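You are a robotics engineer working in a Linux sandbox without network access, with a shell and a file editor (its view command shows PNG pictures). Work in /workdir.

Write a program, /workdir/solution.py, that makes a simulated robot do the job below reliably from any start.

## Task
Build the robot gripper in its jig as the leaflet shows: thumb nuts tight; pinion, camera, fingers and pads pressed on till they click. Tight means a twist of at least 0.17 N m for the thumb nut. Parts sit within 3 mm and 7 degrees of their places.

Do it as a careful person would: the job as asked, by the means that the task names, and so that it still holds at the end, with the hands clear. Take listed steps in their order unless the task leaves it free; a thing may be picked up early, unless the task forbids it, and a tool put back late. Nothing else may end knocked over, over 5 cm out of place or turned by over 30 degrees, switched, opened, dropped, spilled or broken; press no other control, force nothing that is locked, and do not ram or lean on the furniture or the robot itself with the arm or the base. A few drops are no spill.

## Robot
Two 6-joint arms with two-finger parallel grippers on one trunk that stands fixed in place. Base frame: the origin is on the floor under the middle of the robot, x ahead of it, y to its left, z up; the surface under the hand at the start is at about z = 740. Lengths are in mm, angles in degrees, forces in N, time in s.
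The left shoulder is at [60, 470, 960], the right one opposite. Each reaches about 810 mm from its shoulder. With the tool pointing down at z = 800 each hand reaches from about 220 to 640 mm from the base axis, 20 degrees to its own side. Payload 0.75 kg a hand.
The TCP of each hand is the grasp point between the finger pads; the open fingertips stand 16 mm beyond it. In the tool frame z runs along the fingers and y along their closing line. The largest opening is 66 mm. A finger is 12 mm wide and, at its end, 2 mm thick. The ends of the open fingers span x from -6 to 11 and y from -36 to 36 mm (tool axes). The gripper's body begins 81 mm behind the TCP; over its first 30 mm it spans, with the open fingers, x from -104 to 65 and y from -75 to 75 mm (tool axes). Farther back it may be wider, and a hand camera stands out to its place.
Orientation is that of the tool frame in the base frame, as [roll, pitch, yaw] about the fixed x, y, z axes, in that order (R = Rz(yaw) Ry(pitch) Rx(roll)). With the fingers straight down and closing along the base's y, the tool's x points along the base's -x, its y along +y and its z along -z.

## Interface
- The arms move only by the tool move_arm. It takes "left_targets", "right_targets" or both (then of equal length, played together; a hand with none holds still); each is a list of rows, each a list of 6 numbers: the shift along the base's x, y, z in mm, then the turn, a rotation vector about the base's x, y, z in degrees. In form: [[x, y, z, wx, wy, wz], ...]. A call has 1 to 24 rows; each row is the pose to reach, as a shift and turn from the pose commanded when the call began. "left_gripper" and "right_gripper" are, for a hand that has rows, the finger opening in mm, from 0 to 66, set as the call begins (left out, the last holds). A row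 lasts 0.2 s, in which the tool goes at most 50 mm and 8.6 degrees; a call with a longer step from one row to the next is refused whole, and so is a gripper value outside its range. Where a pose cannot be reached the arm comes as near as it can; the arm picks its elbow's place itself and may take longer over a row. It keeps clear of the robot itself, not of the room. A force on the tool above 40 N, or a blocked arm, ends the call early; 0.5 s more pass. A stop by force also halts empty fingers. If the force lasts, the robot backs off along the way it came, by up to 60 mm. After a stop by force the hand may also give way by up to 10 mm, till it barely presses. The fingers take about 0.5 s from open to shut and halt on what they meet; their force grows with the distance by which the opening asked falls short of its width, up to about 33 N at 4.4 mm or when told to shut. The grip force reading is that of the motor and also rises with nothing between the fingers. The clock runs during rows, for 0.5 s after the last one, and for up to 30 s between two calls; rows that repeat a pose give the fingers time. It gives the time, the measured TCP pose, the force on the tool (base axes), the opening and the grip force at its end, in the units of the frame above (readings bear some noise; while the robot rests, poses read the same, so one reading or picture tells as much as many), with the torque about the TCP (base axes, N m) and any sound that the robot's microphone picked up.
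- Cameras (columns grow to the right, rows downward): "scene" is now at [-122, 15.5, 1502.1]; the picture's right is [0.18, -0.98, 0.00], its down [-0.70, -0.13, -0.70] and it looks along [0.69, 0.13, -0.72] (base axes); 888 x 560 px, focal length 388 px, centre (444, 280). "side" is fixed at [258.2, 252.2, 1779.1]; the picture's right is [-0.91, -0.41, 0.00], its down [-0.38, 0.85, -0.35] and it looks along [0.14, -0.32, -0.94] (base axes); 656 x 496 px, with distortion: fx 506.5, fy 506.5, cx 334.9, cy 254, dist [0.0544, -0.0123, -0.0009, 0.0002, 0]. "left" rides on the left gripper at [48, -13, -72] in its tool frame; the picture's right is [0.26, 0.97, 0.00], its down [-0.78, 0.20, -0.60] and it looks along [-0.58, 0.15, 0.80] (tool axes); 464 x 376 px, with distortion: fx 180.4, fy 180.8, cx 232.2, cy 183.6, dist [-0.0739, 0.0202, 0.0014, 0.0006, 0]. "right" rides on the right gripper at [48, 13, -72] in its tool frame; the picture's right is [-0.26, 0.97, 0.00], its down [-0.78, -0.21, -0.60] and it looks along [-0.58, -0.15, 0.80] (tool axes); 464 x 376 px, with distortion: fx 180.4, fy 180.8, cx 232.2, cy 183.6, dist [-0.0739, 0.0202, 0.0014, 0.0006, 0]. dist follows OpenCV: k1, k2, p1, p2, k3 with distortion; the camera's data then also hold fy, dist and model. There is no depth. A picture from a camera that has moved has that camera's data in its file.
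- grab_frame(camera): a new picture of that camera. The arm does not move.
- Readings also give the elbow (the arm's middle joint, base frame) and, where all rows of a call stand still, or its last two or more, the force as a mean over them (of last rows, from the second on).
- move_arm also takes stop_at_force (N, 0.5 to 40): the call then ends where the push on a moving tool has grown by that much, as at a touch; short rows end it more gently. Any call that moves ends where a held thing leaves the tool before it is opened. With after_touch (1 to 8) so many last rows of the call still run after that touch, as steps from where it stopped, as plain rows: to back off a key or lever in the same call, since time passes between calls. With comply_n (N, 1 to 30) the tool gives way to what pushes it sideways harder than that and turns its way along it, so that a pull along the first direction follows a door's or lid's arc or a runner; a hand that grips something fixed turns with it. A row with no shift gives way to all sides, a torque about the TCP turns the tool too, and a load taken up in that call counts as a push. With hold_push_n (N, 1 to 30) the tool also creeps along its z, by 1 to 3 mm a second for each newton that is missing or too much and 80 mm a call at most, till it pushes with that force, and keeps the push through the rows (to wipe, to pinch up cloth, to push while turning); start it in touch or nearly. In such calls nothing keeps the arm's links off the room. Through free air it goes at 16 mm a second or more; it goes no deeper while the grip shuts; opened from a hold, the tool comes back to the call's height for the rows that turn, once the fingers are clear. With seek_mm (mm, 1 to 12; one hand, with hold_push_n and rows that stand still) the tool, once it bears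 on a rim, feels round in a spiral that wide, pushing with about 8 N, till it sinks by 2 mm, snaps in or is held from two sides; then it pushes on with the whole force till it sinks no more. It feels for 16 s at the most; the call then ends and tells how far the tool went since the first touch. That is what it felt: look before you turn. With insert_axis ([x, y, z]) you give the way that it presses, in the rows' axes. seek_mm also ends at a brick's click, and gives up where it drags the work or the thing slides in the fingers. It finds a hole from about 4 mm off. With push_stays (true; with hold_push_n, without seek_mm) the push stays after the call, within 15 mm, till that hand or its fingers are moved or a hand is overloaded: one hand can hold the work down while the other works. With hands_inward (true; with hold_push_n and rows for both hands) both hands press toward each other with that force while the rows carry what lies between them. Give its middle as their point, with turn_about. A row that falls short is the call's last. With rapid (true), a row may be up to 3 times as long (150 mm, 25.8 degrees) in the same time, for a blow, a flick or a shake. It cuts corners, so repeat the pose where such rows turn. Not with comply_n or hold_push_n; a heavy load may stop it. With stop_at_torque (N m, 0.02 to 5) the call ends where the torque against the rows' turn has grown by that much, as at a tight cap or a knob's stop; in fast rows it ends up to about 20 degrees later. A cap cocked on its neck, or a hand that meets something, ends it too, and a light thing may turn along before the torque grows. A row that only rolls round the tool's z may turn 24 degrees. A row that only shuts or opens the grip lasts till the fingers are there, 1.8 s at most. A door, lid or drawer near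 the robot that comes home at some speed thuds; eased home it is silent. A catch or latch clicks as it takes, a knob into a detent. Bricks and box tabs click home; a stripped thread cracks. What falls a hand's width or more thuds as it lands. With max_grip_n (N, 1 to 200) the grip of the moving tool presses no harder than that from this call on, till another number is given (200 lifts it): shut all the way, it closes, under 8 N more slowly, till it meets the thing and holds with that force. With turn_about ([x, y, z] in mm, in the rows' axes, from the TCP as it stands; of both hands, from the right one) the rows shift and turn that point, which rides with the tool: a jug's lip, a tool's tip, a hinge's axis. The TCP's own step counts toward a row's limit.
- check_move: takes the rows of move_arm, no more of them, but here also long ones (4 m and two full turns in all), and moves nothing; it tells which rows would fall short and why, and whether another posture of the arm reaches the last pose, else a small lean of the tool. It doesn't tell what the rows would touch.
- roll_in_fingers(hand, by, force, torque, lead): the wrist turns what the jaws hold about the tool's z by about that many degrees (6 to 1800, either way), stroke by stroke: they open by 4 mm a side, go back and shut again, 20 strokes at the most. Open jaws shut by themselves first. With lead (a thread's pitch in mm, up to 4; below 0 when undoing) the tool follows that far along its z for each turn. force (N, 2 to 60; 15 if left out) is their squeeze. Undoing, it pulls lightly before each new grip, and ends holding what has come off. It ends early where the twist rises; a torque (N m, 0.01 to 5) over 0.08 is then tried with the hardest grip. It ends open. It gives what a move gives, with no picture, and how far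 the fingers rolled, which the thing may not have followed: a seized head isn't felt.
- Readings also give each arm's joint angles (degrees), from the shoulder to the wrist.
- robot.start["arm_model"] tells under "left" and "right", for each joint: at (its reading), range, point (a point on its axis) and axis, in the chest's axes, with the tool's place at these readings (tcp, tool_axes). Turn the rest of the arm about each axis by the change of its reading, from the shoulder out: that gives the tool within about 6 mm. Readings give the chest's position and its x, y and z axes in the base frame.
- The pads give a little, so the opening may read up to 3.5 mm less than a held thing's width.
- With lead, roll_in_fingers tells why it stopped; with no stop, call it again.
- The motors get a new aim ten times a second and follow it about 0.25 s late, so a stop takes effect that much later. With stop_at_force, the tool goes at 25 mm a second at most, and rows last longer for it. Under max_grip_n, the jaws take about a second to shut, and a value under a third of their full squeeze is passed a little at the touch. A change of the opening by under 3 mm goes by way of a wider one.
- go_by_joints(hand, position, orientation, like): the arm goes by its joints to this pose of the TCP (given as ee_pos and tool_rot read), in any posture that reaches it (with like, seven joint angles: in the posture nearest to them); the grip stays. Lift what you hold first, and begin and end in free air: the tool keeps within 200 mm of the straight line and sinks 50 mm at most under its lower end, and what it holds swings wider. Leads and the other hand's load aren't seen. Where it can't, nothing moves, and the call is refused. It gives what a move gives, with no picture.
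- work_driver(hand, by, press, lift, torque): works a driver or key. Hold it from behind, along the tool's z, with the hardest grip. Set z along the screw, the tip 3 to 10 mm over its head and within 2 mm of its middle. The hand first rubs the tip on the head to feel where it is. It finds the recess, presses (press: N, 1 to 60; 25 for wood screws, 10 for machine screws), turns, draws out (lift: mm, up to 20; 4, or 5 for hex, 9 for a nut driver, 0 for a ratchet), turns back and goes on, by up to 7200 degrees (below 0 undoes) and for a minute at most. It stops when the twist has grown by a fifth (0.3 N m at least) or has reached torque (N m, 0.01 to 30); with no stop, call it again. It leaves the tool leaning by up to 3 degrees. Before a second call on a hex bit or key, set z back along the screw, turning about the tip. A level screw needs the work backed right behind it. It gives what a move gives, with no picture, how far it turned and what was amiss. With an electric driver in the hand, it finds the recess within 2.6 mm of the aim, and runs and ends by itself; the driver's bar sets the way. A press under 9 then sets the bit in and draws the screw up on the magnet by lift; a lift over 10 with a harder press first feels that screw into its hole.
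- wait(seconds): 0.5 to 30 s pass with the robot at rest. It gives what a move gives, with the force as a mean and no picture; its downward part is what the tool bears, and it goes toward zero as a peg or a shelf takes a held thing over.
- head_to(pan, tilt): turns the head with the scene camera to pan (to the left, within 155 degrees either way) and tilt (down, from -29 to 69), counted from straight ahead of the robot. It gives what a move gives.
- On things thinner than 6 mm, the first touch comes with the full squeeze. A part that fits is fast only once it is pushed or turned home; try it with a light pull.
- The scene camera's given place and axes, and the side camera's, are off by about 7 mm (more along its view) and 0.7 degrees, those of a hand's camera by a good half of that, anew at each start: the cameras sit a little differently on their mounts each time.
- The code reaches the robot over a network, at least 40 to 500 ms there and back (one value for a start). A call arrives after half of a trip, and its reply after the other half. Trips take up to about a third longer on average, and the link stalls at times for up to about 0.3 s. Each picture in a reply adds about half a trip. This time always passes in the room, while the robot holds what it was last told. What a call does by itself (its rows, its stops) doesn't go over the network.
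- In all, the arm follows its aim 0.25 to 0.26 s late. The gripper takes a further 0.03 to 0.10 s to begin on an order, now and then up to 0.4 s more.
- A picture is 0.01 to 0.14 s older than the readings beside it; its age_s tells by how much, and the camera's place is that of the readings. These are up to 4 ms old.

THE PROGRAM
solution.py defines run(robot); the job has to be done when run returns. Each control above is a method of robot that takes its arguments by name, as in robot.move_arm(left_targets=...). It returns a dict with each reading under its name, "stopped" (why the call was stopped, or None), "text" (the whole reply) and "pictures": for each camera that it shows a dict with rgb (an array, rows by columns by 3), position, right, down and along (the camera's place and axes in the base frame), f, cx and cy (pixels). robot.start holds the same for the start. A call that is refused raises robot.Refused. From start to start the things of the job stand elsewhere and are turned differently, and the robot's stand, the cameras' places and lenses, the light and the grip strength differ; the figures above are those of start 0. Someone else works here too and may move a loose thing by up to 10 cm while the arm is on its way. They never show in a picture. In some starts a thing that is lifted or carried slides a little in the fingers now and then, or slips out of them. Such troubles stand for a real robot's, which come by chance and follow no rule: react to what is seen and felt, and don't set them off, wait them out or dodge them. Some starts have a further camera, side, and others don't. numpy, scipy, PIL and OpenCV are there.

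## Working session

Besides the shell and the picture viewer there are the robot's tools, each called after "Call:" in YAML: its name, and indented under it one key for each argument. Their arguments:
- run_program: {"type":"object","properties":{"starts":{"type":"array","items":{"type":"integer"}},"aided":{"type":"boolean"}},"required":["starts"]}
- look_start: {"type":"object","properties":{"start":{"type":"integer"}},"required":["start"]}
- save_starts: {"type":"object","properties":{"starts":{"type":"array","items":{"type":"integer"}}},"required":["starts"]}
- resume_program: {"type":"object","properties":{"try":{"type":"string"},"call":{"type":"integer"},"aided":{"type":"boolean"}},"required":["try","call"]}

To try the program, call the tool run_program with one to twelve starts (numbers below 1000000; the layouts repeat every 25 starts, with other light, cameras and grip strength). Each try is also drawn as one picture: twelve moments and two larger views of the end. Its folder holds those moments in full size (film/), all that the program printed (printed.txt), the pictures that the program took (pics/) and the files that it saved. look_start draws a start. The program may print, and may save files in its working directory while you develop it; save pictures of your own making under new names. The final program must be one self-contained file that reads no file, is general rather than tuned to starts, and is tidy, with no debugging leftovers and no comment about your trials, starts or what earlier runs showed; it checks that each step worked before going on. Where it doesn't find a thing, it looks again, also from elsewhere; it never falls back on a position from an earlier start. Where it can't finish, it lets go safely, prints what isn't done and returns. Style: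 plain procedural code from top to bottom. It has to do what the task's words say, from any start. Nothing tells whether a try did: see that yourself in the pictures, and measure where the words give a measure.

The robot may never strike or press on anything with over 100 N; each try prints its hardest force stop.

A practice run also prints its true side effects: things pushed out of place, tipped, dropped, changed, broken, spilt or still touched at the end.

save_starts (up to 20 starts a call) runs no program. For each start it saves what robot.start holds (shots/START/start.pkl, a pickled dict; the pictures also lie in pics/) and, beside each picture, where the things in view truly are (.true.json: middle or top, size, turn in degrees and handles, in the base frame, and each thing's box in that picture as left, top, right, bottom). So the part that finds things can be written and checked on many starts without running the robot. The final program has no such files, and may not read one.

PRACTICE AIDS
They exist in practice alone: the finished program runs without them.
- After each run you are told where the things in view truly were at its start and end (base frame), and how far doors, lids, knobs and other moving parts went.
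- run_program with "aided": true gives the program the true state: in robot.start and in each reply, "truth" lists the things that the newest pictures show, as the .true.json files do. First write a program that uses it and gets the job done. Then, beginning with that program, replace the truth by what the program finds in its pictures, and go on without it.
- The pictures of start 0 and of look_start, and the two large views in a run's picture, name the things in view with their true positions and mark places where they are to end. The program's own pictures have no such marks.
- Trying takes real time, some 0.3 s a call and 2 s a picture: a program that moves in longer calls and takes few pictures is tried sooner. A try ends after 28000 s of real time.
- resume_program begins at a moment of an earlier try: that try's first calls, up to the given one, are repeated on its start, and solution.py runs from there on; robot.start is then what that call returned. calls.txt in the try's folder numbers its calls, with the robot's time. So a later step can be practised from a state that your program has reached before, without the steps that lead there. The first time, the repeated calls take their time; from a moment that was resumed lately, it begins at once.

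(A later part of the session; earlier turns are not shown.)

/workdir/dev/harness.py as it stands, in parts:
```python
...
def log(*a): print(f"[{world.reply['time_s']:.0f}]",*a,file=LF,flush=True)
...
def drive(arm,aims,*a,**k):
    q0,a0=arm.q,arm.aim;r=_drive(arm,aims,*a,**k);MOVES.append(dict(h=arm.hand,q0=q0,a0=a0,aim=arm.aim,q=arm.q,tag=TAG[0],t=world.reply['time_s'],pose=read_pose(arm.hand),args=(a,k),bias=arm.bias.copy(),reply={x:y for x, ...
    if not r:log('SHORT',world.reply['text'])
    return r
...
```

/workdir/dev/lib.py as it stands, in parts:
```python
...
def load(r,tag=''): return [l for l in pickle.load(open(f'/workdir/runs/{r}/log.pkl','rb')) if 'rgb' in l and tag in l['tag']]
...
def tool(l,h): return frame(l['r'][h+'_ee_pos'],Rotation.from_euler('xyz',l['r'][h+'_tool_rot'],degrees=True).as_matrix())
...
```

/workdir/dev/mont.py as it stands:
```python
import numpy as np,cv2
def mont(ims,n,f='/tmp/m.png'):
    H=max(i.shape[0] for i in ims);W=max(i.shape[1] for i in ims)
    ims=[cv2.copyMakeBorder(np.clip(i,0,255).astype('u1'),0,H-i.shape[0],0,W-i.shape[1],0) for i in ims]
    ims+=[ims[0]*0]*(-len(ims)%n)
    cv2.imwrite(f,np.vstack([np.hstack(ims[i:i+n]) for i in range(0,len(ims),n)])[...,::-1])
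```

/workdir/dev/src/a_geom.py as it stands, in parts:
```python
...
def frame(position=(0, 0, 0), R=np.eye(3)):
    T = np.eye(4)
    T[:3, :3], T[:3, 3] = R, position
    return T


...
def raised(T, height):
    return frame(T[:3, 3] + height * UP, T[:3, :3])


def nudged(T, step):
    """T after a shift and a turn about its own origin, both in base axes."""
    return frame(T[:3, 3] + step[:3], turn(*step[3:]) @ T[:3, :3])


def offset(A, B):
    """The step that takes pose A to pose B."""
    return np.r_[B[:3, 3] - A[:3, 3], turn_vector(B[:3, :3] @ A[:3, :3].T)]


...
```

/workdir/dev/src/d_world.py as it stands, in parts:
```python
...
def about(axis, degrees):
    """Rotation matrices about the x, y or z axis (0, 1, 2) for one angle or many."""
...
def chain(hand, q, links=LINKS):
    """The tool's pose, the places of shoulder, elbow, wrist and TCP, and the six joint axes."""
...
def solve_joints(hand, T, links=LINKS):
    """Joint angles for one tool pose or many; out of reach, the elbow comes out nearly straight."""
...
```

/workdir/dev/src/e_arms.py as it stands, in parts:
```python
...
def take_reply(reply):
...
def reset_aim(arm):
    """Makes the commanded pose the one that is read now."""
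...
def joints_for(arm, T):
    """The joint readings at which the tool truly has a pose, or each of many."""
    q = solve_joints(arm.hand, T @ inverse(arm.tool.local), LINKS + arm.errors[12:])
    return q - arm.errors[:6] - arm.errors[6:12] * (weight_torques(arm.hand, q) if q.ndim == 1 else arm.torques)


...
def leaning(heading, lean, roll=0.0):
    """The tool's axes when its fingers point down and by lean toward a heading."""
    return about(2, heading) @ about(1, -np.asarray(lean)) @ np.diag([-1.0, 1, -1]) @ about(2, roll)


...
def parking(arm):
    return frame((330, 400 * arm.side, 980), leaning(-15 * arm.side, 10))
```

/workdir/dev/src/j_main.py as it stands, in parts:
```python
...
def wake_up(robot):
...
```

```bash
cd /workdir && ls runs/017_start3; cat runs/017_start3/solution.py 2>/dev/null | head -40; python -c "
import sys;sys.path.insert(0,'dev')
from lib import *
M=pickle.load(open('runs/017_start3/moves.pkl','rb'))
from itertools import groupby
for t,g in groupby(M,key=lambda m:m['tag']):
    g=list(g)
    if not t:continue
    print(t,len(g),g[0]['args'],'daim',(g[0]['aim']-g[0]['a0']).round(2))
    for j in (2,4):print('   q%d-aim'%(j+1),np.array([m['q'][j]-m['aim'][j] for m in g]).round(2))
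print(g[0]['q'])
"
```

```text
calls.txt
film
film.png
log.txt
moves.pkl
pics
pics.pks
printed.txt
solution.py
import sys
sys.path.insert(0,'/workdir/dev')
from harness import *
@guarded
def run(robot):
    wake_up(robot)
    for arm in world.arms:
        reset_aim(arm);go(arm,[joints_for(arm,parking(arm))],30,3)
    h=43;c=SHOULDERS[arm.hand]*[1,1,0]+about(2,h)@[680,0,880]
    go(arm,[joints_for(arm,frame(c,leaning(h,33)))])
    def step(tag,*ds,rest=3):
        TAG[0]=tag;T=chain(arm.hand,arm.aim)[0]
        drive(arm,[solve_joints(arm.hand,nudged(T,np.r_[about(2,h)@np.array(d,float),0,0,0])) for d in ds],rest=rest)
    for k in range(3):step('zero',(0,0,0))
    for k in range(14):step('r+',(.3,0,0))
    for k in range(14):step('r-',(-.3,0,0))
    for k in range(12):step('z-',(0,0,-.3))
    for k in range(8):step('z--',(0,0,-2))
    for k in range(8):step('t',(0,3,0),(0,0,0))
    for k in range(10):step('tr',(0,3,0),(-.5,0,0))
zero 3 ((), {'rest': 3}) daim [ 0. -0.  0.  0. -0.  0.]
   q3-aim [1.17 1.11 1.09]
   q5-aim [-0.24 -0.22 -0.23]
r+ 14 ((), {'rest': 3}) daim [-0.    0.1  -0.19  0.    0.09 -0.  ]
   q3-aim [1.24 1.36 1.5  1.6  0.85 1.03 1.15 1.34 1.32 1.43 1.45 1.61 1.05 1.22]
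   q5-aim [-0.25 -0.32 -0.38 -0.44 -0.05 -0.19 -0.27 -0.37 -0.32 -0.37 -0.37 -0.49 -0.06 -0.19]
r- 14 ((), {'rest': 3}) daim [ 0.   -0.11  0.21 -0.   -0.1   0.  ]
   q3-aim [ 0.96  0.73  0.52  0.31  0.11  0.58  0.39  0.18 -0.02  0.41  0.26  0.13  0.17  0.04]
   q5-aim [-0.06  0.04  0.11  0.23  0.32 -0.07  0.04  0.15  0.25 -0.02  0.08  0.17  0.19  0.27]
z- 12 ((), {'rest': 3}) daim [ 0.    0.01  0.03 -0.   -0.05  0.  ]
   q3-aim [0.36 0.39 0.37 0.4  0.39 0.35 0.32 0.31 0.29 0.26 0.26 0.27]
   q5-aim [0.12 0.15 0.22 0.13 0.16 0.22 0.27 0.23 0.26 0.32 0.32 0.32]
z-- 8 ((), {'rest': 3}) daim [ 0.   0.1  0.2 -0.  -0.3 -0. ]
   q3-aim [0.06 0.05 0.3  0.19 0.25 0.14 0.27 0.19]
   q5-aim [0.31 0.29 0.21 0.38 0.18 0.36 0.18 0.32]
t 8 ((), {'rest': 3}) daim [-0.  0.  0. -0. -0.  0.]
   q3-aim [0.31 0.33 0.38 0.41 0.41 0.42 0.52 0.58]
   q5-aim [ 0.14  0.14  0.14  0.14  0.05  0.04  0.02 -0.08]
tr 10 ((), {'rest': 3}) daim [ 0.   -0.16  0.3  -0.   -0.15  0.  ]
   q3-aim [ 0.3   0.12  0.09 -0.03 -0.01 -0.01 -0.07 -0.09  0.03 -0.01]
   q5-aim [0.07 0.16 0.17 0.29 0.26 0.28 0.34 0.36 0.29 0.34]
[43.08 54.15 47.69 -0.3  44.87  0.2 ]
```

```bash
cd /workdir && cat > solution.py <<'EOF'
import sys
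sys.path.insert(0,'/workdir/dev')
from harness import *
@guarded
def run(robot):
    wake_up(robot)
    for arm in world.arms:
        reset_aim(arm);go(arm,[joints_for(arm,parking(arm))],30,3)
    h=43;c=SHOULDERS[arm.hand]*[1,1,0]+about(2,h)@[680,0,880]
    T=frame(c,leaning(h,33))
    def watch(tag):
        q0=arm.q;T0=arm.tool.T;log(tag,'q-aim',arm.q-arm.aim)
        for s in (.5,.5,1,2,4,8,16):
            take_reply(robot.wait(seconds=s));log('  ',s,arm.q-q0,about(2,-h)@offset(T0,arm.tool.T)[:3])
    go(arm,[joints_for(arm,raised(T,40)),joints_for(arm,T)]);watch('down')
    r=robot.grab_frame(camera='right');log(list(r),{k:v for k,v in r['pictures']['right'].items() if k!='rgb'})
    go(arm,[joints_for(arm,raised(T,20))]);watch('up')
    go(arm,[joints_for(arm,T)],pace=.3);watch('down')
    def step(*ds,rest=2):
        A=chain(arm.hand,arm.aim)[0];T0=arm.tool.T
        drive(arm,[solve_joints(arm.hand,nudged(A,np.r_[about(2,h)@np.array(d,float),0,0,0])) for d in ds],rest=rest)
        log(ds[-1],about(2,-h)@offset(T0,arm.tool.T)[:3],arm.q-arm.aim)
    for k in range(6):step((0,1,-2.3))
    for k in range(8):step((0,-1,-2.3))
    watch('end')
EOF
```

```text
(no output)
```

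Call:
run_program:
  starts: [3]
  aided: true

```text
start 3: the program ran to its end; ended at 187 s after 50 calls; force stops 0; side effects: none; picture: runs/019_start3/film.png
truly, at the start (base frame, mm): servo motor middle [456.0, 165.0, 767.0], turned -108.0 degrees; motor controller middle [414.0, 297.0, 760.0], turned -72.0 degrees; battery pack middle [364.0, 380.0, 760.0], turned -89.0 degrees; guide deck middle [529.0, 329.0, 751.0], turned -79.0 degrees; slotted cover middle [637.0, 340.0, 748.0], turned -101.0 degrees; orange rack bar middle [393.0, -81.0, 757.0], turned -79.0 degrees; steel roller middle [466.0, -57.0, 745.0], turned -83.0 degrees; cover spacer middle [403.0, -252.0, 746.0], turned -50.0 degrees; blue rack bar middle [464.0, -223.0, 757.0], turned -86.0 degrees; steel roller middle [504.0, -155.0, 745.0], turned -77.0 degrees; cover spacer middle [516.0, -344.0, 746.0], turned -58.0 degrees; brass pinion middle [541.0, 471.0, 745.0], turned -97.0 degrees; thumb nut middle [604.0, -151.0, 751.0], turned -69.0 degrees; thumb nut middle [556.0, -211.0, 751.0], turned -91.0 degrees; palm camera middle [668.0, -85.0, 749.0], turned -94.0 degrees; orange finger middle [608.0, -279.0, 770.0], turned -87.0 degrees
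truly, at the end (base frame, mm): servo motor middle [456.0, 165.0, 767.0], turned -108.0 degrees; motor controller middle [414.0, 297.0, 760.0], turned -72.0 degrees; battery pack middle [364.0, 380.0, 760.0], turned -89.0 degrees; guide deck middle [529.0, 329.0, 751.0], turned -79.0 degrees; slotted cover middle [637.0, 340.0, 748.0], turned -101.0 degrees; orange rack bar middle [393.0, -81.0, 757.0], turned -79.0 degrees; steel roller middle [466.0, -57.0, 745.0], turned -83.0 degrees; cover spacer middle [403.0, -252.0, 746.0], turned -50.0 degrees; blue rack bar middle [464.0, -223.0, 757.0], turned -86.0 degrees; steel roller middle [504.0, -155.0, 745.0], turned -77.0 degrees; cover spacer middle [516.0, -344.0, 746.0], turned -58.0 degrees; brass pinion middle [541.0, 471.0, 745.0], turned -97.0 degrees; thumb nut middle [604.0, -151.0, 751.0], turned -69.0 degrees; thumb nut middle [556.0, -211.0, 751.0], turned -91.0 degrees; palm camera middle [668.0, -85.0, 749.0], turned -94.0 degrees; orange finger middle [608.0, -279.0, 770.0], turned -87.0 degrees
```

```bash
cd /workdir && cat runs/019*/log.txt
```

```text
[12] down q-aim [ 0.2   0.13  0.86 -0.28 -0.43  0.33]
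[14]    0.5 [-0.02  0.04  0.03 -0.   -0.02 -0.01] [-0.12 -0.28 -0.69]
[15]    0.5 [-0.03  0.08  0.03 -0.   -0.01 -0.01] [-0.21 -0.36 -1.19]
[17]    1 [-0.04  0.1   0.09 -0.   -0.03 -0.01] [-0.4  -0.43 -1.8 ]
[20]    2 [-0.05  0.12  0.22 -0.   -0.11  0.02] [-0.68 -0.59 -2.8 ]
[24]    4 [-0.04  0.24  0.21 -0.   -0.09  0.03] [-0.91 -0.53 -4.2 ]
[33]    8 [-0.11  0.29  0.41  0.09 -0.12 -0.03] [-1.64 -1.04 -6.1 ]
[50]    16 [-0.11  0.43  0.46  0.09 -0.16  0.01] [-1.92 -1.06 -8.  ]
[50] ['stopped', 'text', 'taken', 'truth', 'pictures'] {'position': array([488.1, -53.7, 907. ]), 'right': array([-0.5 ,  0.86,  0.14]), 'down': array([0.38, 0.08, 0.92]), 'along': array([ 0.78,  0.51, -0.37]), 'f': 180.4, 'cx': 232.2, 'cy': 183.6, 'fy': 180.8, 'dist': array([-0.07,  0.02,  0.  ,  0.  ,  0.  ]), 'model': 'radial', 'age_s': 0.051}
[52] up q-aim [ 0.14  1.96  1.74 -0.37 -0.61  0.47]
[54]    0.5 [-0.02 -0.03 -0.1  -0.    0.02 -0.01] [ 0.33 -0.2   1.1 ]
[55]    0.5 [-0.01 -0.04 -0.18 -0.    0.01 -0.  ] [ 0.67 -0.12  1.81]
[57]    1 [-0.02 -0.12 -0.21 -0.04  0.04  0.  ] [ 0.74 -0.33  2.8 ]
[59]    2 [ 0.02 -0.21 -0.23 -0.03  0.06 -0.02] [0.84 0.17 4.  ]
[64]    4 [-0.01 -0.36 -0.27 -0.04  0.05 -0.03] [ 1.16 -0.17  6.1 ]
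[73]    8 [-0.   -0.57 -0.32 -0.04  0.07 -0.03] [ 1.47 -0.16  8.9 ]
[90]    16 [ 0.02 -0.85 -0.32 -0.13  0.09  0.01] [ 1.64 -0.16 12.2 ]
[92] down q-aim [ 0.14  0.3   0.51 -0.32 -0.12  0.48]
[93]    0.5 [-0.01  0.03  0.    0.03  0.01 -0.02] [-0.08 -0.07 -0.4 ]
[95]    0.5 [-0.01  0.07  0.02  0.03 -0.01 -0.01] [-0.15  0.   -0.99]
[96]    1 [-0.    0.11  0.03  0.04  0.03 -0.01] [-0.35  0.06 -1.6 ]
[99]    2 [ 0.    0.15  0.09  0.04 -0.03 -0.01] [-0.44  0.13 -2.29]
[104]    4 [-0.01  0.24  0.1   0.03 -0.02 -0.02] [-0.64 -0.09 -3.49]
[113]    8 [-0.05  0.34  0.12  0.1   0.02 -0.05] [-0.98 -0.32 -4.9 ]
[130]    16 [-0.07  0.47  0.18  0.13 -0.05 -0.03] [-1.21 -0.53 -6.69]
[131] (0, 1, -2.3) [0.58 0.02 0.09] [-0.03  0.71  0.39 -0.11  0.04  0.32]
[132] (0, 1, -2.3) [ 0.13  0.28 -1.5 ] [-0.1   0.59  0.54 -0.06 -0.15  0.2 ]
[134] (0, 1, -2.3) [ 0.29  0.01 -0.2 ] [-0.2   0.49  0.36  0.02  0.02  0.07]
[135] (0, 1, -2.3) [-0.37  0.91 -2.91] [-0.21  0.4   0.66  0.01 -0.21  0.01]
[137] (0, 1, -2.3) [ 0.42  1.37 -0.58] [-0.17  0.34  0.49 -0.02 -0.1   0.06]
[138] (0, 1, -2.3) [-0.27  0.55 -1.6 ] [-0.21  0.22  0.59 -0.02 -0.09  0.03]
[140] (0, -1, -2.3) [ 0.65  0.16 -2.4 ] [-0.09  0.31  0.49 -0.09 -0.24  0.17]
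[141] (0, -1, -2.3) [-0.69 -0.16 -2.7 ] [-0.01  0.28  0.55 -0.17 -0.07  0.3 ]
[142] (0, -1, -2.3) [ 0.03 -0.14 -2.71] [ 0.08  0.36  0.47 -0.23 -0.03  0.33]
[144] (0, -1, -2.3) [-0.   -0.01 -1.69] [ 0.17  0.29  0.51 -0.26 -0.05  0.4 ]
[145] (0, -1, -2.3) [-0.17 -1.06 -3.6 ] [ 0.16  0.46  0.37 -0.28  0.09  0.43]
[147] (0, -1, -2.3) [ 0.53 -0.76 -0.71] [ 0.18  0.36  0.32 -0.28  0.03  0.45]
[148] (0, -1, -2.3) [-0.75 -1.51 -4.2 ] [ 0.13  0.42  0.5  -0.24 -0.02  0.34]
[149] (0, -1, -2.3) [-0.   -0.14 -2.7 ] [ 0.21  0.51  0.38 -0.26  0.09  0.45]
[149] end q-aim [ 0.21  0.51  0.38 -0.26  0.09  0.45]
[151]    0.5 [-0.01  0.03 -0.01 -0.   -0.02 -0.  ] [ 0.06 -0.07 -0.2 ]
[152]    0.5 [-0.01  0.03  0.03  0.01 -0.04 -0.01] [-0.07 -0.08 -0.5 ]
[154]    1 [-0.01  0.05  0.07  0.01 -0.08 -0.01] [-0.15 -0.15 -0.91]
[157]    2 [-0.04  0.13  0.08  0.   -0.12 -0.02] [-0.21 -0.5  -1.8 ]
[162]    4 [-0.04  0.14  0.13  0.01 -0.06 -0.02] [-0.67 -0.45 -2.51]
[170]    8 [-0.08  0.27  0.17  0.   -0.22  0.01] [-0.61 -0.94 -4.  ]
[187]    16 [-0.14  0.42  0.15  0.12 -0.26 -0.11] [-0.75 -1.37 -5.59]
[187] cpu 1
```

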